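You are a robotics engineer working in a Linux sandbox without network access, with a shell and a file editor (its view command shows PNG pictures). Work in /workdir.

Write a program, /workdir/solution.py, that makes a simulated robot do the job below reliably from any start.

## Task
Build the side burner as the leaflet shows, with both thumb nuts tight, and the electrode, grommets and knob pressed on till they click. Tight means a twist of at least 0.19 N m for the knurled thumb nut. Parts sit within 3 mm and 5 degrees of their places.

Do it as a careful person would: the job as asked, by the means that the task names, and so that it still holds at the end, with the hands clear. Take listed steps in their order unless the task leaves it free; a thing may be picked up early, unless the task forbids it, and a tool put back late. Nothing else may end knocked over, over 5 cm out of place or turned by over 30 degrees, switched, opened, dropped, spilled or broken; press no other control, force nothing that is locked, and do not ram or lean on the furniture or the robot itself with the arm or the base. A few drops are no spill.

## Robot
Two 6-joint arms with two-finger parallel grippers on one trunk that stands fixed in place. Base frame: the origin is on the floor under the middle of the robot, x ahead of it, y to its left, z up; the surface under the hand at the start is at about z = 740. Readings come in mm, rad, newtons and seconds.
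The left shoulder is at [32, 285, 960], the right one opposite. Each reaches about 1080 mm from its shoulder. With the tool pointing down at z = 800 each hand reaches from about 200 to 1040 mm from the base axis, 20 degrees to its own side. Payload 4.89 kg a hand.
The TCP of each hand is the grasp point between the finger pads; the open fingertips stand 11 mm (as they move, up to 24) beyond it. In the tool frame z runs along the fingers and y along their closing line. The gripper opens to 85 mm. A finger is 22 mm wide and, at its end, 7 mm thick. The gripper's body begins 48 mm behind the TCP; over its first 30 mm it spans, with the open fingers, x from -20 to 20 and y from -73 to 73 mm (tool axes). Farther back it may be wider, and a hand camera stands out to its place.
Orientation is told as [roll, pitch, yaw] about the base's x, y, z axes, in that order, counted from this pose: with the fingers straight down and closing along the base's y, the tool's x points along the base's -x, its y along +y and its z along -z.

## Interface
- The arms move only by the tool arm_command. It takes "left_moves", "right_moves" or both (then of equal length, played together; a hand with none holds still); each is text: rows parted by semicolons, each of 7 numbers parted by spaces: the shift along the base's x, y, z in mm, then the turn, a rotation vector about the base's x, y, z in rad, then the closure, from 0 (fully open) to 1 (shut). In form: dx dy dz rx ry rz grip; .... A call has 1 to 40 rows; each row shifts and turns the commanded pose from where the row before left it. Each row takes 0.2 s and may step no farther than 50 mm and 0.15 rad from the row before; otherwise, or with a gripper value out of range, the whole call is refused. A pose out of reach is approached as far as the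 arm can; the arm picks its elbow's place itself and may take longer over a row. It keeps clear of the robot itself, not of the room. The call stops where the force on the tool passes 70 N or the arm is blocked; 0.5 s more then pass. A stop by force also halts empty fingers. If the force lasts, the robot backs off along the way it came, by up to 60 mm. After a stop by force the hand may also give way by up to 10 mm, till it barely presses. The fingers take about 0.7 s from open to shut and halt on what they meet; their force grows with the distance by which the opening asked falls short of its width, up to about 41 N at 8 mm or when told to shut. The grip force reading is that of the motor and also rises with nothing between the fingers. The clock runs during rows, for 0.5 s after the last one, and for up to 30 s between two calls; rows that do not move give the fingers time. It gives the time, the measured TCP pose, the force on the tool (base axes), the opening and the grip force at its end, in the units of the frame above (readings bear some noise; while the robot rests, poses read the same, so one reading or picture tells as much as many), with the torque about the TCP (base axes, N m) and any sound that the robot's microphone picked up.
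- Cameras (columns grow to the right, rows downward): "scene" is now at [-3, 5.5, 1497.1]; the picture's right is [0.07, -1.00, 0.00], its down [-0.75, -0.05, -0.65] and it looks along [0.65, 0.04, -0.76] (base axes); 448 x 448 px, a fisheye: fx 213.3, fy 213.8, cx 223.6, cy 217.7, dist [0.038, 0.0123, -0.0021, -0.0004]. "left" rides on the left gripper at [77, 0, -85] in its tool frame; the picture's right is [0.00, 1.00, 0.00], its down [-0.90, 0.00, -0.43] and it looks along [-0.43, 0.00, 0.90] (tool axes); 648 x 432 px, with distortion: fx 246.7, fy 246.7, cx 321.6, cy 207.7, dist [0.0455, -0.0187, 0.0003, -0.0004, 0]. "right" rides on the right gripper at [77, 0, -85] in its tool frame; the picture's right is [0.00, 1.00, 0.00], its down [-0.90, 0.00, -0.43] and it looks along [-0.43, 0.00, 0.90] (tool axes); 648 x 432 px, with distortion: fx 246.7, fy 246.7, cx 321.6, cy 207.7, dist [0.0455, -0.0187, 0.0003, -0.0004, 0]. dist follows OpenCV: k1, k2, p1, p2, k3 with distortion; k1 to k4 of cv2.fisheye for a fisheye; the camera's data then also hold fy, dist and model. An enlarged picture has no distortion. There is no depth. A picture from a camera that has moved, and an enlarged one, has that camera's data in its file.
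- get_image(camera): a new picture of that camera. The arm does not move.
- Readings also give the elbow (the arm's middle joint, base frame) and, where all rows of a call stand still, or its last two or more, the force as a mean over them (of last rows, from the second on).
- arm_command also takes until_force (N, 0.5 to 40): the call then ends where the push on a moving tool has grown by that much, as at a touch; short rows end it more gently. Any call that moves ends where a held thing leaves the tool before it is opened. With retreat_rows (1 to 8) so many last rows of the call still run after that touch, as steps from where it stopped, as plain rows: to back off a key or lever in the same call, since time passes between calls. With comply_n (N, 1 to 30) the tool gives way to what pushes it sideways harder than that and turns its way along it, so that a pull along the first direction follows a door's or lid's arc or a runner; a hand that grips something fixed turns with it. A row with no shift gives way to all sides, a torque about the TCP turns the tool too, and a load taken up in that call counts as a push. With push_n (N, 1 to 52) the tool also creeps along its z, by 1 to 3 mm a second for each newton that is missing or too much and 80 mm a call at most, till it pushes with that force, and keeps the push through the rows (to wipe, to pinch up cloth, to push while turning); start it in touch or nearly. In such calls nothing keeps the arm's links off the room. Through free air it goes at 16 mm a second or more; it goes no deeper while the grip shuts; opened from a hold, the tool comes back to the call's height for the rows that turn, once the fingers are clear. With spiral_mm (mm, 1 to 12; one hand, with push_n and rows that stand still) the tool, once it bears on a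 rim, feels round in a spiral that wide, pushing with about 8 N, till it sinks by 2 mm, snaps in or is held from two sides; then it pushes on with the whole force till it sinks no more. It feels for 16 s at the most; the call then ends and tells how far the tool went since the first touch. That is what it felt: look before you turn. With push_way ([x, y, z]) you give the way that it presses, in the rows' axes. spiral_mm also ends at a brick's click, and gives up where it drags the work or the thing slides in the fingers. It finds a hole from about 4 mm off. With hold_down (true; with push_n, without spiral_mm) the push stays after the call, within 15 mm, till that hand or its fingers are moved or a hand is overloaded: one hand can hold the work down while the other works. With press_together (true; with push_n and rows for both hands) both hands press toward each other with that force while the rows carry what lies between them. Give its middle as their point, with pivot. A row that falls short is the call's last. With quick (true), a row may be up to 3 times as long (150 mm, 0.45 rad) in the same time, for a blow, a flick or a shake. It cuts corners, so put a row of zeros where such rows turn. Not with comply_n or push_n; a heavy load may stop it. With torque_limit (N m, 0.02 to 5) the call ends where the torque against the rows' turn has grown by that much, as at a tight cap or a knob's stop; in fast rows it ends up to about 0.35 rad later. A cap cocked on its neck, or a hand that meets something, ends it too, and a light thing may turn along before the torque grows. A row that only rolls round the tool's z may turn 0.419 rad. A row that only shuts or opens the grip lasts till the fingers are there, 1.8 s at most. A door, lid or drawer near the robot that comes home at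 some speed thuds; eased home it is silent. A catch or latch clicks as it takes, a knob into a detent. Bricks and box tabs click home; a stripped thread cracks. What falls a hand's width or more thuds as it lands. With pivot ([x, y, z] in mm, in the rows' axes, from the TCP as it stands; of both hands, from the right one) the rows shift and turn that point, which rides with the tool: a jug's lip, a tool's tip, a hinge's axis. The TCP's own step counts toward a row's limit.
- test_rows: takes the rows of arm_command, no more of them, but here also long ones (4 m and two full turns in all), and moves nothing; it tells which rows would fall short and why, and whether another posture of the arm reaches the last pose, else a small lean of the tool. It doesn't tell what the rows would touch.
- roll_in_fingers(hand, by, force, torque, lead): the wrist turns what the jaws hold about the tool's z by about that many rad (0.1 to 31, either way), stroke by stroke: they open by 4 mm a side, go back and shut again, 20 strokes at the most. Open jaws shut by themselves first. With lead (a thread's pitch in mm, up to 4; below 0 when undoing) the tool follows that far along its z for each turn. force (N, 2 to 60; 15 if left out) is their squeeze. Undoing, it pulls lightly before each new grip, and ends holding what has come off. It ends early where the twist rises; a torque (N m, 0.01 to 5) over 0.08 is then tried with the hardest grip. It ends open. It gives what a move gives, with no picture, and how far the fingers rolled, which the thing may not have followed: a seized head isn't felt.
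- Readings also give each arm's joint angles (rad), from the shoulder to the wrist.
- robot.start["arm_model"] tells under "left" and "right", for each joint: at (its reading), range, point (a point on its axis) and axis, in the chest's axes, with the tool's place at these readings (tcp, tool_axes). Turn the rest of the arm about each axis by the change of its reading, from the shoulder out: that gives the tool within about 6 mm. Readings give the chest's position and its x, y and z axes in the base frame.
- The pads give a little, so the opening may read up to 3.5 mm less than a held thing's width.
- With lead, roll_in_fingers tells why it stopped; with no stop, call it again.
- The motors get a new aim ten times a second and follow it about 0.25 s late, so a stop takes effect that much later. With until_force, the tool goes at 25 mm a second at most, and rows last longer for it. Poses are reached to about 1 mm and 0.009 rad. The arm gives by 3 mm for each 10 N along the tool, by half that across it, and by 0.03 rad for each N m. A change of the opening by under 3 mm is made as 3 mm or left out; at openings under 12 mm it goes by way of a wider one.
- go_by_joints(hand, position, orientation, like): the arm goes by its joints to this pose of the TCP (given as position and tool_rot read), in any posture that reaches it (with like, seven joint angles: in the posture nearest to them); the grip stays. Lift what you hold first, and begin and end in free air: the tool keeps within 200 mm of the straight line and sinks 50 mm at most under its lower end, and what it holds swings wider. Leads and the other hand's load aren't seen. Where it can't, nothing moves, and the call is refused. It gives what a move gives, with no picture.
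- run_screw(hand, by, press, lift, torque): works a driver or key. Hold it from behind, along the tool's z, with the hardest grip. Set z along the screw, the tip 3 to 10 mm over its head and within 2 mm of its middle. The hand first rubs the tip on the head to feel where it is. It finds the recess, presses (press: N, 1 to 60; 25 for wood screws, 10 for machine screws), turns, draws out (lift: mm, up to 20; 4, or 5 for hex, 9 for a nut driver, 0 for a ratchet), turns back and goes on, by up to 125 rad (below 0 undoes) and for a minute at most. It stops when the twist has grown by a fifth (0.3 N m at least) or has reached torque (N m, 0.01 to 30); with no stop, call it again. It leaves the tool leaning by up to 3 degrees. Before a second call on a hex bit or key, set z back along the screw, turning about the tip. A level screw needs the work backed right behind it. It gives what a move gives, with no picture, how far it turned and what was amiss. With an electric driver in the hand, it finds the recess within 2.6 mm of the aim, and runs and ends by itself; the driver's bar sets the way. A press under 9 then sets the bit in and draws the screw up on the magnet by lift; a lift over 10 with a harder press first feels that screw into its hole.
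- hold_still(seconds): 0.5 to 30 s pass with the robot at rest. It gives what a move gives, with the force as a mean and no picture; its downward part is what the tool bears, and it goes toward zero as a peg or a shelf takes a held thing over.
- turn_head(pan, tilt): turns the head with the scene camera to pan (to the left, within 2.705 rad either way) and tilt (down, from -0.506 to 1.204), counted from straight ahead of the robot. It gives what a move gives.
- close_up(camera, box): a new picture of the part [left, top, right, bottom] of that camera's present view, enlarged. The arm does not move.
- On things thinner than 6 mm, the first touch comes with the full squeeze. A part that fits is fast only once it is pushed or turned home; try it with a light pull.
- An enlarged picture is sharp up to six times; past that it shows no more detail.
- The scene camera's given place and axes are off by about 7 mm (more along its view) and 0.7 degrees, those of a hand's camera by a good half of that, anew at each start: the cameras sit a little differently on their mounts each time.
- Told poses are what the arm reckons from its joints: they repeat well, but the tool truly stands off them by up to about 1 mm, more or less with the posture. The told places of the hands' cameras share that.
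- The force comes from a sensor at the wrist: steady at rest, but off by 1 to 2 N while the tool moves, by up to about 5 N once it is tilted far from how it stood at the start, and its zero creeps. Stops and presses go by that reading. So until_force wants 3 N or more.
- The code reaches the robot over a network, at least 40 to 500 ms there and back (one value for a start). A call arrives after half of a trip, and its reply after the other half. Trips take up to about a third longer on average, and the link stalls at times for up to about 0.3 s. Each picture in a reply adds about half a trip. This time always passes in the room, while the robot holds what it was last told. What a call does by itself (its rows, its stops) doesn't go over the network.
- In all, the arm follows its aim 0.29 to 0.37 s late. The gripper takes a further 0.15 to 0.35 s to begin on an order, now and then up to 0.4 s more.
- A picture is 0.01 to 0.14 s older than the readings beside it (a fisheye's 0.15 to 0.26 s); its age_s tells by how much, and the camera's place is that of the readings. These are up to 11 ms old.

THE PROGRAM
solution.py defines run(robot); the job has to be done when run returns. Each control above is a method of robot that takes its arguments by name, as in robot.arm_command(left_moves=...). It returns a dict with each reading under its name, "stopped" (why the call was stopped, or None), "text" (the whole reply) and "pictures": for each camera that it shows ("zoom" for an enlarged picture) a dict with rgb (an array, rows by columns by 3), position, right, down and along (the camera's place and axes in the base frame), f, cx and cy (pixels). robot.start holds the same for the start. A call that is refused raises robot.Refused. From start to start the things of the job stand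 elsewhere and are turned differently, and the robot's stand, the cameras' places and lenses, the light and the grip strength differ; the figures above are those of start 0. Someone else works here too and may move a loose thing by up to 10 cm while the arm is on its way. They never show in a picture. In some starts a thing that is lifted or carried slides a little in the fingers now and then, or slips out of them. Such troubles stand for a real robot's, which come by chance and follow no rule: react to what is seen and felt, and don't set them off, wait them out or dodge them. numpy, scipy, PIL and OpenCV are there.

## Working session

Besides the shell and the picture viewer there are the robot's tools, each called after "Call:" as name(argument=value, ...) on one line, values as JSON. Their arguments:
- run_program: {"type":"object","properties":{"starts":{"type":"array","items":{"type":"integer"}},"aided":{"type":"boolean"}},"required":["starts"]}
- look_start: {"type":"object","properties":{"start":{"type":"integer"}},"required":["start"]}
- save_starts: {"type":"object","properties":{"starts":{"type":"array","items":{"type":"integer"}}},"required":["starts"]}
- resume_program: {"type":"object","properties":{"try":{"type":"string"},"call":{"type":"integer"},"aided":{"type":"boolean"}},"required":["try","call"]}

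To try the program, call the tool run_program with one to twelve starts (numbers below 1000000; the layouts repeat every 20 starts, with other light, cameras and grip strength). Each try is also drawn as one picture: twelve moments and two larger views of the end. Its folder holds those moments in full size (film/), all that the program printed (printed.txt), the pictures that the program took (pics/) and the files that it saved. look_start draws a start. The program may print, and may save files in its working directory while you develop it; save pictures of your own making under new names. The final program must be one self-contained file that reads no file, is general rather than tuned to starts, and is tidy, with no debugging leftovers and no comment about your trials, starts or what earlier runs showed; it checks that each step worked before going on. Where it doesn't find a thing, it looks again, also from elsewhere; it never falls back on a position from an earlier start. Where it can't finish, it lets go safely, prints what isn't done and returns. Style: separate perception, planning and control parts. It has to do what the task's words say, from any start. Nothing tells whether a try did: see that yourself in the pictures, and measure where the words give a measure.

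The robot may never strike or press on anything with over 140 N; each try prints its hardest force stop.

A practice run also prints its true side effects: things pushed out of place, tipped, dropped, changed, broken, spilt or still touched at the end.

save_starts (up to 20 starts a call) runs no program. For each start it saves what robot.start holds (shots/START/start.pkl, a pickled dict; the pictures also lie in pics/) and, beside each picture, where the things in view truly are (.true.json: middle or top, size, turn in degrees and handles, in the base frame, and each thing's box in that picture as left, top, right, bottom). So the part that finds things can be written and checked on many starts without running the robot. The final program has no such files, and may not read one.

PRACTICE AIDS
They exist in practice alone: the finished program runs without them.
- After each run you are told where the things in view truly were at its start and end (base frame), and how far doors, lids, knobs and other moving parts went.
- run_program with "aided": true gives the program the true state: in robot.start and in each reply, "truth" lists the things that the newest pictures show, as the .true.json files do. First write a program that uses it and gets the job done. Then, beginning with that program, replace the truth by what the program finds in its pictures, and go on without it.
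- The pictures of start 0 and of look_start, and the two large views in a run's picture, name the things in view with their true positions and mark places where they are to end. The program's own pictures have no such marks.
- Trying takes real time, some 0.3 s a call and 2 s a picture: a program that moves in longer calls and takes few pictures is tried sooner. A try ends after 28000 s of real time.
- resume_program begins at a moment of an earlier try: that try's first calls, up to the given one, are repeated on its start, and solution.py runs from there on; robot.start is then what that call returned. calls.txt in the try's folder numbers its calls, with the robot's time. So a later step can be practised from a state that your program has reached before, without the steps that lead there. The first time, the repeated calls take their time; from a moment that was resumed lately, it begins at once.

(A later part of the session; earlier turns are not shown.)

```bash
cd /workdir/dev; cat src/20_view.py
```

```text
# ======================================================================================
# Perception: cameras and edges
# ======================================================================================

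DIRECTIONS = 8
SHINE = np.float32([1, -0.3, 0.3])   # weights of the channels that set bright steel off from the table
COLOURS = ("table", "wood", "red", "brass", "dark", "pale")


def tint(logs):
    """Redness, blueness and brightness from the logarithms of a picture's channels."""
    return np.stack([logs[..., 0] - logs[..., 1], logs[..., 2] - logs[..., 1], logs.mean(-1)], -1)


def colour_maps(relative_tint):
    """How surely (0 to 1) each pixel has each of COLOURS, from its tint against the green table's."""
    def over(values, level, width):
        return np.clip(0.5 + (values - level) / width, 0, 1)

    red, blue, bright = np.moveaxis(relative_tint, -1, 0)
    grey = over(red + 0.5 * blue, 0.1, 0.06) * over(red, 0.05, 0.04) * over(-red, -0.42, 0.1) * over(blue, -0.04, 0.04)
    return {"table": over(-np.abs(red), -0.07, 0.05) * over(-np.abs(blue), -0.09, 0.06),
            "wood": over(red, 0.14, 0.06) * over(-red, -0.4, 0.1) * over(-blue, 0.045, 0.04) * over(blue, -0.27, 0.1),
            "red": over(red, 0.48, 0.16) * over(blue, -0.28, 0.1),
            "brass": over(-blue, 0.32, 0.12) * over(red, 0.15, 0.1),
            "dark": grey * over(-bright, 0.1, 0.2),
            "pale": grey * over(bright, -0.3, 0.2)}


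def pooled(image, grain):
    """The image with grain pixels to a cell."""
    small = cv2.resize(image, None, fx=1 / grain, fy=1 / grain, interpolation=cv2.INTER_AREA)
    return cv2.GaussianBlur(small, (0, 0), 0.6)


def edge_maps(logs, grain):
    """How surely (0 to 1) an edge or a thin line runs through each cell, for each of DIRECTIONS across it."""
    dx, dy = (cv2.Sobel(logs, cv2.CV_32F, k, 1 - k, scale=1 / 8) for k in (1, 0))
    cosine, sine = pooled((dx * dx - dy * dy).sum(-1), grain), pooled((2 * dx * dy).sum(-1), grain)
    energy, across = grain * np.hypot(cosine, sine), np.arctan2(sine, cosine)
    strength = np.minimum(energy / (0.8 * cv2.GaussianBlur(energy, (0, 0), 1.5) + 0.04 ** 2), 1)
    return [strength * np.maximum(np.cos(across - 2 * math.pi * k / DIRECTIONS), 0) for k in range(DIRECTIONS)]


class Camera:
    """The lens of a picture, at a pose of the tool. mount is its true pose in the frame of its told one."""

    def __init__(self, picture, tool, opening, mount):
        self.tool, self.told = tool, tool @ CAMERA_ON_TOOL
        self.pose = self.told @ mount
        self.focal = vec(picture["f"], picture.get("fy", picture["f"]))
        self.middle = vec(picture["cx"], picture["cy"]) - 0.5
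        self.distortion = np.array(picture.get("dist", np.zeros(5)), float)
        self.size = vec(*np.shape(picture["rgb"])[1::-1])
        self.opening, self.fingers = opening, finger_blocks(opening)

    @property
    def eye(self):
        return self.pose.p

    def project(self, points, pose=None):
        local = (pose or self.pose).local(points)
        depth = np.maximum(local[..., 2], 1e-3)
        x, y = np.clip(local[..., 0] / depth, -1.9, 1.9), np.clip(local[..., 1] / depth, -1.3, 1.3)
        k1, k2, p1, p2, k3 = self.distortion
        r2 = x * x + y * y
        stretch = 1 + r2 * (k1 + r2 * (k2 + r2 * k3))
        bent = np.stack([x * stretch + 2 * p1 * x * y + p2 * (r2 + 2 * x * x),
                         y * stretch + p1 * (r2 + 2 * y * y) + 2 * p2 * x * y], -1)
        return np.where(local[..., 2:] > 1, bent * self.focal + self.middle, -1e4)

    def pixel_size(self, points):
        return np.maximum(self.pose.local(points)[..., 2], 1) / self.focal[0]

    def inside(self, pixels, border=2):
        return ((pixels >= border) & (pixels < self.size - 1 - border)).all(-1)

    def behind_fingers(self, points, margin=1.0):
        local, eye = self.tool.local(points), self.tool.local(self.eye)
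        return np.any([block.hides(local, eye, margin) for block in self.fingers], 0)

    def behind(self, things, points):
        """Which of the points the things hide."""
        hidden = np.zeros(len(points), bool)
        way = unit(points - self.eye)
        for thing in things:
            middle = thing.middle - self.eye
            close = middle @ middle - (way @ middle) ** 2 < thing.kind.radius ** 2
            if close.any():
                hidden[close] |= thing.kind.shape.hides(thing.pose.local(points[close]), thing.pose.local(self.eye))
        return hidden

    def shows(self, points, things, border=2):
        return self.inside(self.project(points), border) & ~self.behind_fingers(points) & ~self.behind(things, points)

    def share_shown(self, thing, others):
        """How much (0 to 1) of the thing's edges, as seen from here, is in the picture and not hidden."""
        shape = thing.kind.shape
        points, _ = shape.edges(thing.pose.local(self.eye), max(shape.pitch, thing.kind.radius / 9))
        return float(self.shows(thing.pose(points), others).sum() / max(len(points), 1))


class View(Camera):
    """One picture of a hand's camera; table_tint is the table's colour in that camera."""

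    def __init__(self, picture, opening, mount, table_tint):
        u, _, vt = np.linalg.svd(np.array([picture["right"], picture["down"], picture["along"]], float).T)
        super().__init__(picture, Pose(picture["position"], u @ vt) @ CAMERA_ON_TOOL.inverse(), opening, mount)
        self.rgb = np.asarray(picture["rgb"])[..., :3]
        self.table_tint = table_tint

    @property
    @functools.lru_cache(6)
    def logs(self):
        return np.log(cv2.GaussianBlur(self.rgb.astype(np.float32), (0, 0), 0.8) + 12)

    def colours(self):
        return colour_maps(tint(self.logs) - self.table_tint)

    def free_pixels(self, margin=3.0):
        """A mask of the pixels that the gripper doesn't cover."""
        mask = np.ones(self.rgb.shape[:2], np.uint8)
        for block in self.fingers:
            skin = Block(block.low - margin, block.high + margin).skin(12)
            pixels = self.project(self.tool(skin))
            pixels = pixels[pixels[:, 0] > -1e4]
            cv2.fillConvexPoly(mask, cv2.convexHull(np.round(pixels).astype(np.int32)), 0)
        return mask

    def sample(self, image, pixels):
        flat = np.asarray(pixels, np.float32).reshape(-1, pixels.shape[-2], 2)
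        found = cv2.remap(image, flat, None, cv2.INTER_LINEAR, borderMode=cv2.BORDER_REPLICATE)
        return found.reshape(pixels.shape[:-1] + image.shape[2:])

    @functools.lru_cache(16)
    def cues(self, grain):
        """Maps (-100 to 100) of the edges in each direction and of each colour, with grain pixels to a cell."""
        logs = np.log(pooled(self.rgb.astype(np.float32), grain) + 12)
        maps = [*edge_maps(self.logs, grain), *colour_maps(tint(logs) - self.table_tint).values()]
        return np.pad(np.dstack([np.int8(200 * sure - 100) for sure in maps]), ((1, 1), (1, 1), (0, 0)))


class Plan:
    """A level grid of points, onto which pictures are redrawn as if from straight above."""

    def __init__(self, low, high, z, cell):
        self.low, self.cell, self.z = np.array(low[:2], float), cell, z
        x, y = np.meshgrid(np.arange(low[0], high[0], cell), np.arange(low[1], high[1], cell))
        self.points = np.stack([x, y, np.full_like(x, z)], -1)

    def draw(self, view, image):
        """The redrawn image, and where it holds anything."""
        pixels = view.project(self.points)
        free = view.sample(view.free_pixels() * np.uint8(255), pixels) > 250
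        return view.sample(image, pixels), view.inside(pixels) & free

    def place(self, cells):
        cells = np.asarray(cells, float)
        return np.concatenate([self.low + cells * self.cell, np.full(cells.shape[:-1] + (1,), self.z)], -1)

    def cells(self, points):
        return (np.asarray(points)[..., :2] - self.low) / self.cell


class EdgeMatch:
    """The picture's edges that lie next to a shape's visible edges, within reach mm."""

    def __init__(self, view, shape, pose, reach, others=()):
        points, tangents = shape.edges(pose.local(view.eye))
        world = pose(points)
        keep = view.shows(world, others)
        self.view, self.points, world = view, points[keep], world[keep]
        self.scale = view.pixel_size(world)
        pixels = view.project(world)
        self.normal = unit(view.project(pose(self.points + 0.2 * tangents[keep])) - pixels)[:, ::-1] * (1, -1)
        self.target, self.weight = pixels, np.zeros(len(pixels))
        if len(pixels):
            scale = float(np.median(self.scale))
            self._search(pixels, max(1.5, reach / scale), shape.line_width and shape.line_width / scale)

    def _colours(self, pixels, offsets):
        across = pixels[:, None] + offsets[:, None] * self.normal[:, None]
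        along = (self.normal[:, ::-1] * (1, -1))[:, None]
        return sum(self.view.sample(self.view.logs, across + k * along) for k in (-1.5, 0, 1.5)) / 3

    def _search(self, pixels, reach, line_width):
        step = max(0.5, reach / 24)
        offsets = step * np.arange(-math.ceil(reach / step) - 1, math.ceil(reach / step) + 2)
        if line_width:
            def shine(offset):
                return self._colours(pixels, offsets + offset) @ SHINE
            middle = (shine(-0.3 * line_width) + shine(0) + shine(0.3 * line_width)) / 3
            beside = 0.5 * line_width + 2
            change = 1.5 * np.maximum(middle - np.maximum(shine(-beside), shine(beside)), 0)
        else:
            change = self._colours(pixels, offsets + 2 * step) - self._colours(pixels, offsets - 2 * step)
            change = np.linalg.norm(change, axis=-1)
        peak = (change[:, 1:-1] >= change[:, :-2]) & (change[:, 1:-1] > change[:, 2:])
        strength = change ** 2 / (change ** 2 + 0.15 ** 2)
        best = 1 + np.argmax(peak * (change ** 0.7 * np.exp(-(offsets / reach) ** 2))[:, 1:-1], 1)
        rows = np.arange(len(pixels))
        before, here, after = (change[rows, best + k] for k in (-1, 0, 1))
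        fraction = np.clip(0.5 * (before - after) / np.minimum(before - 2 * here + after, -1e-9), -1, 1)
        self.target = pixels + (offsets[best] + fraction * step)[:, None] * self.normal
        self.weight = strength[rows, best] * peak[rows, best - 1]

    def gaps(self, pose, camera=None):
        return np.sum((self.view.project(pose(self.points), camera) - self.target) * self.normal, -1) * self.scale


def settle(gaps_of, weight, count, spread, stiffness):
    """The count parameters that close the gaps best, ignoring gaps much wider than spread."""
    values, step = np.zeros(count), 1e-3
    gaps = gaps_of(values)
    slopes = np.stack([(gaps_of(step * one) - gaps) / step for one in np.eye(count)], 1)
    for _ in range(5):
        trust = weight / (1 + ((gaps + slopes @ values) / spread) ** 2) ** 2
        weighted = slopes.T * trust
        values = np.linalg.solve(weighted @ slopes + np.diag(stiffness * np.ones(count)), -weighted @ gaps)
    return values


def freedoms(shifts=(), turns=(), size=20.0):
    """Columns of twists: shifts along and turns about the given axes, the turns scaled to move size by 1 mm."""
    return np.array([[*axis, 0, 0, 0] for axis in shifts] + [[0, 0, 0, *(axis / size)] for axis in turns]).T


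def fit_pose(kind, pose, views, free, reaches=(3, 2, 1.2, 0.8, 0.6), others=(), riders=(), stiffness=0.05):
    """Moves a thing, as free allows, onto the pictures' edges. Gives its pose and how well it fits (0 to 1).

    others may hide it; riders have a kind and a pose in its frame, and move with it.
    """
    support = 0.0
    places = [Pose()] + [rider.pose for rider in riders]
    for reach in reaches:
        members = [Thing(kind, pose)] + [Thing(rider.kind, pose @ rider.pose) for rider in riders]
        matches = [(place, EdgeMatch(view, member.kind.shape, member.pose, reach,
                                     [*others, *(other for other in members if other is not member)]))
                   for view in views for place, member in zip(places, members)]
        weight = np.concatenate([match.weight for _, match in matches])
        if weight.sum() < 4:
            return pose, 0.0

        def gaps_of(values):
            moved = pose.nudged(free @ values, kind.middle)
            return np.concatenate([match.gaps(moved @ place) for place, match in matches])

        values = settle(gaps_of, weight, free.shape[1], reach * 0.7, stiffness)
        slack = np.maximum(0.35, 0.7 * np.concatenate([match.scale for _, match in matches]))
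        support = float(np.mean(weight * np.exp(-0.5 * (gaps_of(values) / slack) ** 2)))
        pose = pose.nudged(free @ values, kind.middle)
    return pose, support


LEVEL = freedoms((EX, EY), (UP,), 80.0)


def spot_pan(view):
    """The pan's rough pose, from the pattern of its dark holes; None where that isn't seen."""
    plan = Plan(view.eye - 520, view.eye + 520, TABLE_Z + PAN_HEIGHT, 1.5)
    bright, valid = plan.draw(view, view.logs.mean(2))
    around = cv2.morphologyEx(bright, cv2.MORPH_CLOSE, cv2.getStructuringElement(cv2.MORPH_ELLIPSE, (21, 21)))
    dark = (around - bright > 0.45) & valid
    _, _, stats, middles = cv2.connectedComponentsWithStats(dark.astype(np.uint8))
    width, height, area = (stats[:, 2:] * (plan.cell, plan.cell, plan.cell ** 2)).T
    spots = plan.place(middles[(area > 20) & (np.maximum(width, height) < 34) & (area > 0.45 * width * height)])
    pattern = np.array([*GROMMET_HOLES, ELECTRODE_HOLE, STEM])
    best, best_score = None, 3.3
    for (i, j), (a, b) in itertools.product(itertools.permutations(range(4), 2), itertools.combinations(spots, 2)):
        if abs(norm(b - a) / norm(pattern[j] - pattern[i]) - 1) > 0.06:
            continue
        axes = spin(bearing(b - a) - bearing(pattern[j] - pattern[i]))
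        pose = Pose((a + b) / 2 - axes @ (pattern[i] + pattern[j]) / 2, axes)
        miss = np.linalg.norm(pose(pattern)[:, None] - spots, axis=-1).min(1)
        hits = np.exp(-0.5 * (miss / 6) ** 2)
        if hits.sum() > best_score and hits[4:].max() > 0.5:
            best, best_score = pose, hits.sum()
    return best


def calibrate(views, pan):
    """Finds the camera's true mount and the pan's pose from views of the bare pan with the hand turned.

    Also gives how well the views then show the pan (0 to 1), each one by itself.
    """
    mount, matches = Pose(), []
    for view in views:
        seen = spot_pan(view)
        own, _ = fit_pose(PAN_KIND, seen if seen and norm(seen.p - pan.p) < 30 else pan, [view], LEVEL, (6, 4))
        own, _ = fit_pose(PAN_KIND, own, [view], freedoms(np.eye(3), np.eye(3), 100.0), (5, 3, 2, 1.2))
        matches.append(EdgeMatch(view, PAN, own, 1.2))
    camera_free, pan_free = freedoms(np.eye(3), np.eye(3), 200.0), freedoms(np.eye(3), (UP,), 100.0)
    for spread in (20, 5, 1, 0.5, 0.4):
        weight = np.concatenate([match.weight for match in matches] + [[20.0]])

        def gaps_of(values):
            moved, pose = mount.nudged(camera_free @ values[:6]), pan.nudged(pan_free @ values[6:])
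            height = 0.1 * (pose.p[2] - TABLE_Z - PAN_HEIGHT)
            return np.concatenate([match.gaps(pose, match.view.told @ moved) for match in matches] + [[height]])

        values = settle(gaps_of, weight, 10, spread, 1e-3)
        mount, pan = mount.nudged(camera_free @ values[:6]), pan.nudged(pan_free @ values[6:])
        for view in views:
            view.pose = view.told @ mount
        if spread <= 1:
            matches = [EdgeMatch(view, PAN, pan, 1.0) for view in views]
    return mount, pan, [np.mean(match.weight * np.exp(-0.5 * (match.gaps(pan) / 0.6) ** 2)) for match in matches]
```

```bash
cd /workdir/dev; cat src/30_find.py
```

```text
# ======================================================================================
# Perception: finding things
# ======================================================================================

STEEP = 0.8   # a part that tilts more than this lies rather than stands
GUARD_TOPPLED = [spin(yaw) @ turn(EX * math.pi / 2) @ spin(roll)   # on one of its legs, or on the ends of both
                 for yaw in all_round(22) for roll in (0, -0.75 * math.pi)]


def table_tint_in(views):
    """The tint of the table, which is the greenest large surface in the views."""
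    plan = Plan((330, -650), (1050, 650), TABLE_Z, 6.0)
    seen = np.vstack([drawn[valid] for drawn, valid in (plan.draw(view, tint(view.logs)) for view in views)])
    greenest = np.percentile(seen[:, 0], 15)
    return np.median(seen[np.abs(seen[:, 0] - greenest) < 0.03], 0)


class Outline:
    """What a view should show of a thing: edges, with the thing's colour inside them and another outside."""

    def __init__(self, view, kind, pose, others, cell):
        shape, eye = kind.shape, pose.local(view.eye)
        pitch = max(shape.pitch, kind.radius / 9)
        points, tangents = shape.edges(eye, pitch)
        world = pose(points)
        seen = ~view.behind_fingers(world) & ~view.behind(others, world)
        points, tangents, world = points[seen], tangents[seen], world[seen]
        pixel = float(view.pixel_size(pose(kind.middle)))
        self.view, self.grain = view, 2 ** max(0, round(2 * math.log2(cell / pixel)) / 2)
        self.maps = view.cues(self.grain)
        along = view.project(pose(points + 0.2 * tangents)) - view.project(world)
        direction = np.round(np.arctan2(along[:, 0], -along[:, 1]) / math.pi * DIRECTIONS).astype(int) % DIRECTIONS
        self.points, self.layer, self.weight = world, direction, np.ones(len(world))
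        if kind.colour in COLOURS:
            aside = unit(np.cross(tangents, eye - points)) * 1.6 * pixel * self.grain
            probes = np.vstack([points + aside, points - aside])
            rays = unit(probes - eye)
            inside = shape.hides(probes + rays * 2 * kind.radius, eye)
            weight = np.where(inside, 0.5, -0.5)
            weight *= ~view.behind([other for other in others if other.kind.colour == kind.colour],
                                   pose(probes + rays * 250))
            if kind.shiny:
                depth = pose(probes)[:, 2] - pose(shape.skin)[:, 2].max() + 2.5
                weight *= ~inside | shape.hides(probes - rays * (depth / (rays @ pose.R[2]))[:, None], eye)
            self.points = np.vstack([world, pose(probes)])
            self.layer = np.r_[direction, np.full(len(probes), DIRECTIONS + COLOURS.index(kind.colour))]
            self.weight = np.r_[self.weight, weight]
        self.weight *= pitch / (pixel * self.grain)

    def evidence(self, shifts):
        """For each shift of the thing, what speaks for it less what speaks against it; and the most there could be."""
        pixels = self.view.project(self.points + shifts[:, None])
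        cells = np.clip(np.floor((pixels + 0.5) / self.grain) + 1, 0, vec(*self.maps.shape[1::-1]) - 1).astype(int)
        found = self.maps[cells[..., 1], cells[..., 0], self.layer]
        return found @ self.weight / 100, (found != 0) @ np.abs(self.weight)


def grid(span, step, axes=(EX, EY)):
    """Shifts in a disc of the plane of the two axes."""
    ticks = step * np.arange(-(span // step), span // step + 1)
    return np.array([a * axes[0] + b * axes[1] for a in ticks for b in ticks if math.hypot(a, b) <= span + step / 2])


class Ground:
    """The heights on which a loose part may come to rest: those of the table and of the things' broad tops."""

    def __init__(self, things):
        skin = np.vstack([thing.skin for thing in things])
        self.tops = np.full((520, 720), TABLE_Z, np.float32)
        np.maximum.at(self.tops, self._cells(skin), skin[:, 2])
        self.tops = cv2.erode(cv2.dilate(self.tops, np.ones((3, 3))), np.ones((7, 7)))

    def _cells(self, points):
        cells = np.clip((points[..., :2] - (100, -900)) // 2.5, 0, vec(*self.tops.shape) - 1).astype(int)
        return cells[..., 0], cells[..., 1]

    def under(self, points):
        return self.tops[self._cells(points)]

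    def settle(self, skin, shifts):
        """The shifts, each raised or lowered till a thing with this skin rests."""
        skin = skin[np.argsort(skin[:, 2])]
        lowest = skin[np.unique((skin[:, :2] // 5) @ (1000, 1), return_index=True)[1]]
        return shifts + UP * (self.under(lowest + shifts[:, None]) - lowest[:, 2]).max(1)[:, None]


def search(kind, poses, shifts, views, others, cell, ground=None):
    """Each of the poses at its best shift, at rest if the ground is given, with the evidence for it; the best first."""
    found = []
    for pose in poses:
        tried = ground.settle(pose(kind.shape.skin), shifts) if ground else shifts
        evidence = sum(Outline(view, kind, pose, others, cell).evidence(tried)[0] for view in views)
        best = int(np.argmax(evidence))
        found.append((float(evidence[best]), pose.shifted(tried[best])))
    return sorted(found, key=lambda pair: -pair[0])


def likeness(kind, pose, views, others, cell):
    """The share (-1 to 1) of the evidence for the thing at this pose, and the most evidence that there could be."""
    evidence, most = np.sum([Outline(view, kind, pose, others, cell).evidence(np.zeros((1, 3))) for view in views], 0)
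    return float(evidence[0] / max(most[0], 6 * kind.radius / cell)), float(most[0])


def rested(kind, axes, middle, floor):
    """The pose with these axes that has its middle over the given point and its lowest point on the floor."""
    place = middle - axes @ kind.middle
    return Pose((*place[:2], floor - (kind.shape.skin @ axes[2]).min()), axes)


def postures(kind, step, tilts):
    """The axes, about step apart, that a thing of this kind can have at these tilts."""
    def angles(arc):
        return np.linspace(0, arc, max(1, round(arc / step)), endpoint=False)

    spins = angles(2 * math.pi / kind.sameness) if kind.sameness else [0.0]
    return [turn(heading(angle / max(math.sin(tilt), 1e-6)) * tilt) @ spin(roll)
            for tilt in tilts for angle in angles(2 * math.pi * math.sin(tilt)) for roll in spins]


def best_views(views, point, others, count):
    """The views that show the point largest."""
    showing = [view for view in views if view.shows(point[None], others, 8)[0]]
    return sorted(showing, key=lambda view: norm(view.eye - point) / view.focal[0])[:count]


def traced(kind):
    """The kind with the shape by which its pose is measured most finely."""
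    return replace(kind, shape=GUARD_TOP) if kind is GUARD_KIND else kind


def depth_in(slab, thing):
    """How deep the thing reaches into the pan or the board; 0 for anything else."""
    if slab.kind not in (PAN_KIND, BOARD_KIND):
        return 0.0
    return -slab.kind.shape.solids[0].distance(slab.pose.local(thing.skin)).min()


class Finder:
    """Looks for a thing of one kind in some views, among other things that may hide it or bear it."""

    def __init__(self, kind, views, others, cell):
        self.kind, self.views, self.others, self.cell = kind, views, others, cell
        self.ground = Ground(others)

    def rated(self, pose, free, reach=2.0):
        """The thing fitted to the views from this pose, with its score; and the weight of the evidence for it."""
        reaches = self.cell * np.r_[np.geomspace(reach, 1, round(math.log2(reach)) + 1), 0.7, 0.7]
        pose, support = fit_pose(self.kind, pose, self.views, free, reaches, self.others)
        share, most = likeness(self.kind, pose, self.views, self.others, 0.7 * self.cell)
        if self.kind is GUARD_KIND and pose.tilt < STEEP:
            _, top = fit_pose(traced(self.kind), pose, self.views, free, reaches[-2:], self.others, stiffness=1.0)
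            dbg2('pan top',round(share,2),round(support,2),round(top,2),pose(self.kind.middle).round(),round(pose.tilt,2))  #D
            support = 0.5 * support + top - 0.25
        thing = Thing(self.kind, pose)
        seen = np.mean([view.share_shown(thing, self.others) for view in self.views])
        sunk = max(TABLE_Z - thing.skin[:, 2].min(), *(depth_in(other, thing) for other in self.others))
        thing.score = float((share + support) * min(1.0, seen / 0.7) - 0.25 - 0.1 * max(0.0, sunk - 10))
        return thing, thing.score * most

    def candidates(self, point, span, axes, cell):
        poses = [rested(self.kind, R, point, float(self.ground.under(point))) for R in axes]
        shifts = grid(max(span, 2 * cell), cell)
        return [pose for _, pose in search(self.kind, poses, shifts, self.views, self.others, cell, self.ground)]

    def resting(self, point, span):
        """The best finds within span of the point that rest on a level top."""
        kind, finds = self.kind, []
        for tilt in kind.rests:
            axes = postures(kind, np.clip(3.5 * self.cell / kind.radius, 0.1, 0.45), [tilt])
            free = freedoms((EX, EY), (UP,) if len(axes) > 1 else (), kind.radius)
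            finds += [self.rated(pose, free) for pose in self.candidates(point, span, axes, self.cell)[:2]]
        return finds

    def leaning(self, point, span, count=8):
        """The best finds within span of the point that lean on something."""
        kind = self.kind
        step, coarseness = (0.28, max(1.0, 6.0 / self.cell)) if kind.sameness else (0.45, 1.0)
        axes = postures(kind, step, kind.leans) + (GUARD_TOPPLED if kind is GUARD_KIND else [])
        poses = self.candidates(point, span, axes, coarseness * self.cell)[:count]
        return [self.loosely(pose, 2 * coarseness) for pose in poses]

    def loosely(self, pose, reach=2.0):
        """The find near this pose, free to move in all ways; it weighs less than one that rests."""
        free = freedoms(np.eye(3), pose.R.T[:3 if self.kind.sameness else 2], self.kind.radius)
        thing, weight = self.rated(pose, free, reach)
        return thing, 0.87 * weight


def best_find(finds):
    return max(finds, key=lambda find: find[1])[0]


def bright_lines(view):
    """How surely (0 to 1) each pixel lies on a thin bright line."""
    shine = np.log(view.rgb.astype(np.float32) + 12) @ SHINE
    ridge = cv2.morphologyEx(cv2.GaussianBlur(shine, (0, 0), 0.6), cv2.MORPH_TOPHAT, np.ones((5, 5)))
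    return cv2.GaussianBlur(np.clip(ridge / 0.2 - 0.25, 0, 1), (0, 0), 0.7)


class TableMap:
    """The views' colours, redrawn from above and merged."""

    def __init__(self, views, pan, leaflet):
        others = [pan, leaflet]
        self.plan = Plan((280, -760), (1160, 760), TABLE_Z, 3.0)
        self.plan.points[..., 2] = Ground(others).under(self.plan.points) + 12
        self.views, self.others = views, others
        merged = self.merge(
            self.plan, lambda view: np.dstack([*view.colours().values(), np.max(edge_maps(view.logs, 1), 0)]))
        self.colours = dict(zip((*COLOURS, "edged"), np.moveaxis(merged, -1, 0)))
        self.colours["edged"] *= PAN.solids[0].distance(pan.pose.local(self.plan.points - UP * 16)) < -3
        _, labels, stats, _ = cv2.connectedComponentsWithStats((self.colours["table"] > 0.6).astype(np.uint8))
        green = np.argwhere(labels == 1 + np.argmax(stats[1:, cv2.CC_STAT_AREA]))[:, ::-1]
        whole = cv2.fillConvexPoly(np.zeros(labels.shape, np.uint8), cv2.convexHull(green.astype(np.int32)), 1)
        self.on_table = cv2.erode(whole, np.ones((11, 11)), borderValue=0)
        behind = self.plan.cells(leaflet.pose([(-3, -214, 0), (-3, 214, 0), (600, 360, 0), (600, -360, 0)]))
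        cv2.fillConvexPoly(self.on_table, np.round(behind).astype(np.int32), 0)

    def merge(self, plan, image_of):
        total, weights = 0.0, 1e-3
        for view in self.views:
            drawn, valid = plan.draw(view, image_of(view))
            valid[valid] = ~view.behind(self.others, plan.points[valid])
            weight = (valid * (300 / np.linalg.norm(plan.points - view.eye, axis=-1)) ** 4)[..., None]
            total, weights = total + weight * drawn.reshape(valid.shape + (-1,)), weights + weight
        return (total / weights).astype(np.float32)

    def without(self, plan, image, things):
        """The image, drawn on the plan, with the places of the things wiped out."""
        image = image * cv2.resize(self.on_table, image.shape[::-1])
        for thing in things:
            for column, row in np.unique(np.round(plan.cells(thing.skin)).astype(int), axis=0):
                cv2.circle(image, (column, row), 2, 0, -1)
        return image

    def spots(self, colour, radius, count, taken):
        """Points around which, within radius, there is most of the colour, apart from the things taken."""
        present = self.without(self.plan, self.colours[colour], taken)
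        cells = round(radius / self.plan.cell)
        disc = cv2.getStructuringElement(cv2.MORPH_ELLIPSE, (2 * cells + 1, 2 * cells + 1)).astype(np.float32)
        cover = cv2.GaussianBlur(cv2.filter2D(present, -1, disc / disc.sum()), (0, 0), 0.25 * cells)
        cover -= 0.7 * cv2.GaussianBlur(present, (0, 0), 2 * cells)
        points = []
        while len(points) < count and cover.max() > 0.04:
            peak = np.unravel_index(np.argmax(cover), cover.shape)[::-1]
            points.append(self.plan.points[peak[::-1]])
            cv2.circle(cover, tuple(map(int, peak)), round(1.7 * cells), 0, -1)
        return points

    def guard_poses(self, count, taken):
        """Poses at which thin bright lines, at the height of a wind guard's top edge, meet at a right angle."""
        plan = Plan((280, -760), (1160, 760), TABLE_Z + GUARD_HEIGHT, 2.0)
        lines = cv2.morphologyEx(self.merge(plan, bright_lines)[..., 0], cv2.MORPH_TOPHAT, np.ones((5, 5)))
        lines, length = self.without(plan, lines, taken), round(GUARD_LEG / plan.cell)

        def leg(angle):
            kernel = np.zeros((2 * length + 1, 2 * length + 1), np.uint8)
            end = length * (1 + heading(angle)[:2])
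            cv2.line(kernel, (length, length), tuple(map(int, np.round(end))), 255, 1, cv2.LINE_AA)
            return np.maximum(cv2.filter2D(lines, -1, np.float32(kernel / kernel.sum())), 0)

        best, best_angle, poses = np.zeros_like(lines), np.zeros_like(lines), []
        for first in np.linspace(0, math.pi / 2, 30, endpoint=False):
            angles = first + all_round(4)
            legs = [leg(angle) for angle in angles]
            for angle, one, other in zip(angles, legs, legs[1:] + legs):
                best_angle[one * other > best] = angle
                best = np.maximum(best, one * other)
        for _ in range(count):
            row, column = map(int, np.unravel_index(np.argmax(best), best.shape))
            poses.append(Pose(plan.place((column, row)) - UP * GUARD_HEIGHT, spin(best_angle[row, column])))
            cv2.circle(best, (column, row), 12, 0, -1)
        return poses


def find_leaflet(views, pan):
    """The leaflet, which stands somewhere behind the pan and faces the robot."""
    poses = [Pose((pan.p[0] + 200, pan.p[1], TABLE_Z), spin(angle)) for angle in np.arange(-0.6, 0.61, 0.1)]
    others = [Thing(PAN_KIND, pan)]
    pose = search(LEAFLET_KIND, poses, grid(220, 12), views, others, 12)[0][1]
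    pose, _ = fit_pose(LEAFLET_KIND, pose, views, freedoms((EX, EY), (UP,), 200), (20, 10, 5, 3), others)
    return Thing(LEAFLET_KIND, pose, likeness(LEAFLET_KIND, pose, views, others, 5)[0])


def overlapping(a, b):
    """Whether the two things can't both be there."""
    if norm(a.middle - b.middle) > a.kind.radius + b.kind.radius:
        return False
    small, large = sorted((a, b), key=lambda thing: thing.kind.radius)
    if small.kind is large.kind and norm(a.middle - b.middle) < 0.8 * a.kind.radius:
        return True
    if large.kind in (PAN_KIND, BOARD_KIND):
        return depth_in(large, small) > 10
    least = 2.5 if large.kind is GUARD_KIND else 0.35 * min(small.kind.radius, 16)
    return np.linalg.norm(large.skin - small.middle, axis=1).min() < least


def survey_finder(kind, point, views, others):
    """A finder with the views of the table that show this point best; None if none of them shows it."""
    showing = best_views(views, point + UP * 5, others, 4 if kind is GUARD_KIND else 3)
    return Finder(kind, showing, others, np.clip(kind.radius / 25, 1.5, 5)) if showing else None


def hinted_finds(kind, count, table, things, lost):
    """Things that may be of this kind, at the places where the table's map hints at one."""
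    alike, finds = [thing for thing in things if thing.kind.colour == kind.colour], []
    if kind is GUARD_KIND:
        spots = [pose(kind.middle) for pose in table.guard_poses(count + 3, alike)]
    else:
        radius = kind.radius * (0.75 if kind.radius < 25 else 0.95)
        spots = table.spots(kind.colour, radius, count + 3, alike)
        if lost and kind.colour == "pale":
            spots += table.spots("edged", radius, 14, [thing for thing in things if thing.kind is not PAN_KIND])
    for spot in spots:
        finder, span = survey_finder(kind, spot, table.views, things), np.clip(0.5 * kind.radius, 16, 40)
        if finder:
            leaning = finder.leaning(spot, span) if lost and kind.sameness else []
            finds.append(best_find(finder.resting(spot, span) + leaning))
    return finds


def fallen_finds(lost, table, things):
    """Things that may be the large part that was lost, in any posture near where it fell."""
    kind, spot = lost.kind, vec(*lost.middle[:2], TABLE_Z + PAN_HEIGHT)
    finder = Finder(kind, best_views(table.views, spot, [], 5), things, kind.radius / 25)
    return [thing for thing, _ in finder.resting(spot, 120) + finder.leaning(spot, 120, 24)] if finder.views else []


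def find_things(scene, table, mistaken=()):
    """Adds the things that are missing to the scene, as far as they can be found, and gives them.

    Finds like the mistaken ones are passed over.
    """
    def possible(thing):
        return thing.score > 0.1 and not any(overlapping(thing, other) for other in (*scene.around(), *mistaken))

    known = len(scene.others)
    for kind in sorted(filter(scene.missing, (BOARD_KIND, *PART_KINDS)), key=lambda kind: -kind.radius):
        lost = scene.lost if scene.lost and scene.lost.kind is kind else None
        finds = hinted_finds(kind, scene.missing(kind), table, scene.around(), lost)
        if lost and kind.sameness and not any(thing.score > 0.7 and possible(thing) for thing in finds):
            finds += fallen_finds(lost, table, scene.around())
        for thing in finds:
            thing.score += 0.2 * bool(lost and norm((thing.middle - lost.middle)[:2]) < 150)
        for thing in sorted(finds, key=lambda thing: -thing.score):
            dbg2('   ',kind.name,thing.middle,round(thing.pose.tilt,2),round(thing.score,2))  #D
            if scene.missing(kind) and possible(thing):
                scene.others.append(thing)
    return scene.others[known:]


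def still_there(thing, views, others):
    """Whether the views show the thing at its place, or don't show that place at all."""
    finder = thing.kind is not LEAFLET_KIND and survey_finder(thing.kind, thing.middle, views, others)
    return not finder or finder.rated(thing.pose, freedoms((EX, EY)))[0].score > 0.2


def follow_pan(scene, views):
    """Brings the pan's pose up to date if it has been shifted."""
    def fitted(pose, reaches):
        return fit_pose(PAN_KIND, pose, views, LEVEL, reaches, scene.loose(LEAFLET_KIND), scene.filled)

    known = scene.pan.pose
    views = best_views(views, known.p + UP * 60, [], 4)
    if views:
        turned = [known @ Pose(R=spin(angle)) for angle in np.arange(-0.48, 0.49, 0.04)]
        rough = search(PAN_KIND, turned, grid(120, 4), views, [], 4)[0][1]
        pose, support = max(fitted(known, (3, 1.5, 1)), fitted(rough, (6, 3, 1.5, 1)), key=lambda fit: fit[1])
        dbg2('    pan', pose.p - known.p, pose.yaw - known.yaw, support, rough.p - known.p)  #D
        if support > 0.2 and norm(pose(STEM) - known(STEM)) + norm(pose.p - known.p) > 3:
            scene.pan.pose = pose


def take_stock(scene, views):
    """Drops from the scene what these views of the whole table don't bear out. Gives their map."""
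    follow_pan(scene, views)
    scene.others = [thing for thing in scene.others if still_there(thing, views, scene.around(thing))]
    return TableMap(views, scene.pan, *scene.loose(LEAFLET_KIND))


def with_pointer(pose, views):
    """A knob's pose, turned about its axis as its red pointer shows; None where that isn't seen."""
    spots = grid(13, 0.25)
    points = pose(spots + UP * KNOB_TOP)
    red = np.zeros(len(spots))
    for view in views:
        if unit(view.eye - points[0]) @ pose.axis > 0.4:
            red += view.sample(view.colours()["red"], view.project(points)[None])[0] * ~view.behind_fingers(points)
    stripe = spots[red > 0.5 * max(red.max(), 0.8)]
    if len(stripe) < 120:
        return None
    along = np.linalg.eigh(np.cov(stripe.T))[1][:, -1]
    outward = unit(stripe.mean(0))
    return pose @ Pose(R=spin(bearing(-(along * np.sign(along @ outward) + 0.25 * outward))))


def examine(thing, views, scene, span):
    """The thing as close views show it within span of its supposed place; None if it isn't there."""
    kind, others = thing.kind, scene.around(thing)
    span = max(span, 45 if kind is GUARD_KIND else 0.25 * kind.radius)
    finder = Finder(kind, views, others, np.clip(max(kind.radius, span) / 25, 0.8, 2.5))
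    finds = finder.resting(thing.middle, span)
    finds += [finder.loosely(pose) for pose in (thing.pose, best_find(finds).pose)]
    finds += finder.leaning(thing.middle, span)
    for seat in scene.free(seat for step in STEPS for seat in step if seat.kind is kind and seat.fixing != "rest"):
        home = scene.pan.pose @ seat.pose
        if norm(home(kind.middle) - thing.middle) < span + 10:
            finds += [finder.rated(home.shifted(UP * gap), freedoms(np.eye(3))) for gap in np.arange(0, seat.depth, 2)]
    found = best_find(finds)
    dbg2('    examined', [(round(t.pose.tilt,2),round(t.score,2),round(w)) for t,w in sorted(finds,key=lambda f:-f[1])[:5]])  #D
    if found.score < 0.42:
        return None
    if not kind.sameness:
        axes = spin(bearing(found.pose.axis)) @ turn(EY * found.pose.tilt)
        found.pose = Pose(found.middle - axes @ kind.middle, axes)
    if kind is GUARD_KIND and found.pose.tilt < 0.03:
        found.pose, _ = fit_pose(traced(kind), found.pose, views, LEVEL, (2, 1), others)
    if kind is KNOB_KIND and found.pose.tilt < STEEP:
        found.pose = with_pointer(found.pose, views)
    return found if found.pose else None


def confirm(thing, view, others):
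    """The level shift that brings the thing to where the view shows it; None if it isn't near its place."""
    kind = traced(thing.kind) if thing.pose.tilt < 0.2 else thing.kind
    pose, support = fit_pose(kind, thing.pose, [view], freedoms((EX, EY)), (2.5, 1.5, 0.8), others, stiffness=1.0)
    seen = support - 0.3 if kind.shape.line_width else likeness(kind, pose, [view], others, 0.8)[0]
    dbg('    confirm',(pose.p-thing.pose.p).round(2),round(support,2),round(seen,2))  #D
    return pose.p - thing.pose.p if seen > 0 else None


def held_pose(thing, view, others):
    """Where the view shows a thing that is supposed to be in the fingers at its pose; None if it can't tell.

    Between the pads it can only have slid along them, and turned about its axis or the line on which they close.
    """
    kind, (across, closing, along) = traced(thing.kind), view.tool.R.T
    rolls = np.arange(-0.16, 0.17, 0.08) if kind is BASE_KIND else [0.0]
    free = freedoms((across, closing, along), (closing, thing.pose.axis)[:min(2, len(rolls))], kind.radius)
    if kind is GROMMET_KIND:
        share = min(1.0, view.opening / kind.handles[0].width)
        kind = replace(kind, shape=Squashed(kind.shape, closing @ thing.pose.R, share))
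    reaches, pad = (2.5, 1.5, 1, 0.7), thing.pose.local(view.tool(UP * 18))
    fits = [fit_pose(kind, thing.pose, [view], free[:, :3], reaches, stiffness=3)]
    if thing.kind is not GUARD_KIND:
        turned = [thing.pose.nudged(np.r_[0, 0, 0, closing * angle], pad) @ Pose(R=spin(roll))
                  for angle in np.arange(-0.32, 0.33, 0.08) for roll in rolls]
        slid = search(kind, turned, grid(7, 0.8, (across, along)), [view], others, 0.85)[:9]
        fits += [fit_pose(kind, pose, [view], free, reaches, stiffness=3) for _, pose in slid]

    def merit(fit):
        turned_by = norm(turn_of(fit[0].R @ thing.pose.R.T))
        return fit[1] - 0.015 * norm(fit[0](pad) - thing.pose(pad)) - 0.2 * turned_by - 0.04 * (turned_by > 1e-6)

    pose, support = max(fits, key=merit)
    dbg('    held',*[(np.round(view.tool.R.T@(p(pad)-thing.pose(pad)),2),np.round(view.tool.R.T@turn_of(p.R@thing.pose.R.T),2)[1:],round(e,2)) for p,e in (fits[0],max(fits[1:] or fits,key=merit))])  #D
    if kind is KNOB_KIND:
        pose = with_pointer(pose, [view]) or pose
    return pose if support > 0.2 else None


def sits(thing, view, others):
    """Whether the view shows a part at the pose that it should have."""
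    kind = traced(thing.kind)
    pose, support = fit_pose(kind, thing.pose, [view], freedoms((EX, EY)), (1.5, 1, 0.7), others, stiffness=1.0)
    share, _ = likeness(thing.kind, pose, [view], others, np.clip(kind.radius / 35, 0.6, 1.8))
    dbg('    sits', pose.p - thing.pose.p, support, share, view.share_shown(thing, others))  #D
    return support + share > 0.45 and norm(pose.p - thing.pose.p) < 2.5


def track_pan(scene, wide, close, others):
    """The pan's pose from a wide view, refined where a close view looks; None if it isn't near its place."""
    pose, support = fit_pose(PAN_KIND, scene.pan.pose, [wide], LEVEL, (6, 3, 1.5, 1), others, scene.filled)
    near, fit = fit_pose(PAN_KIND, pose, [close], freedoms((EX, EY)), (1.5, 1, 0.7), others, scene.filled, 3.0)
    dbg('    pan',(pose.p-scene.pan.pose.p).round(2),round(pose.yaw-scene.pan.pose.yaw,4),round(support,2),(near.p-pose.p).round(2),round(fit,2))  #D
    return near if support > 0.22 else None
```

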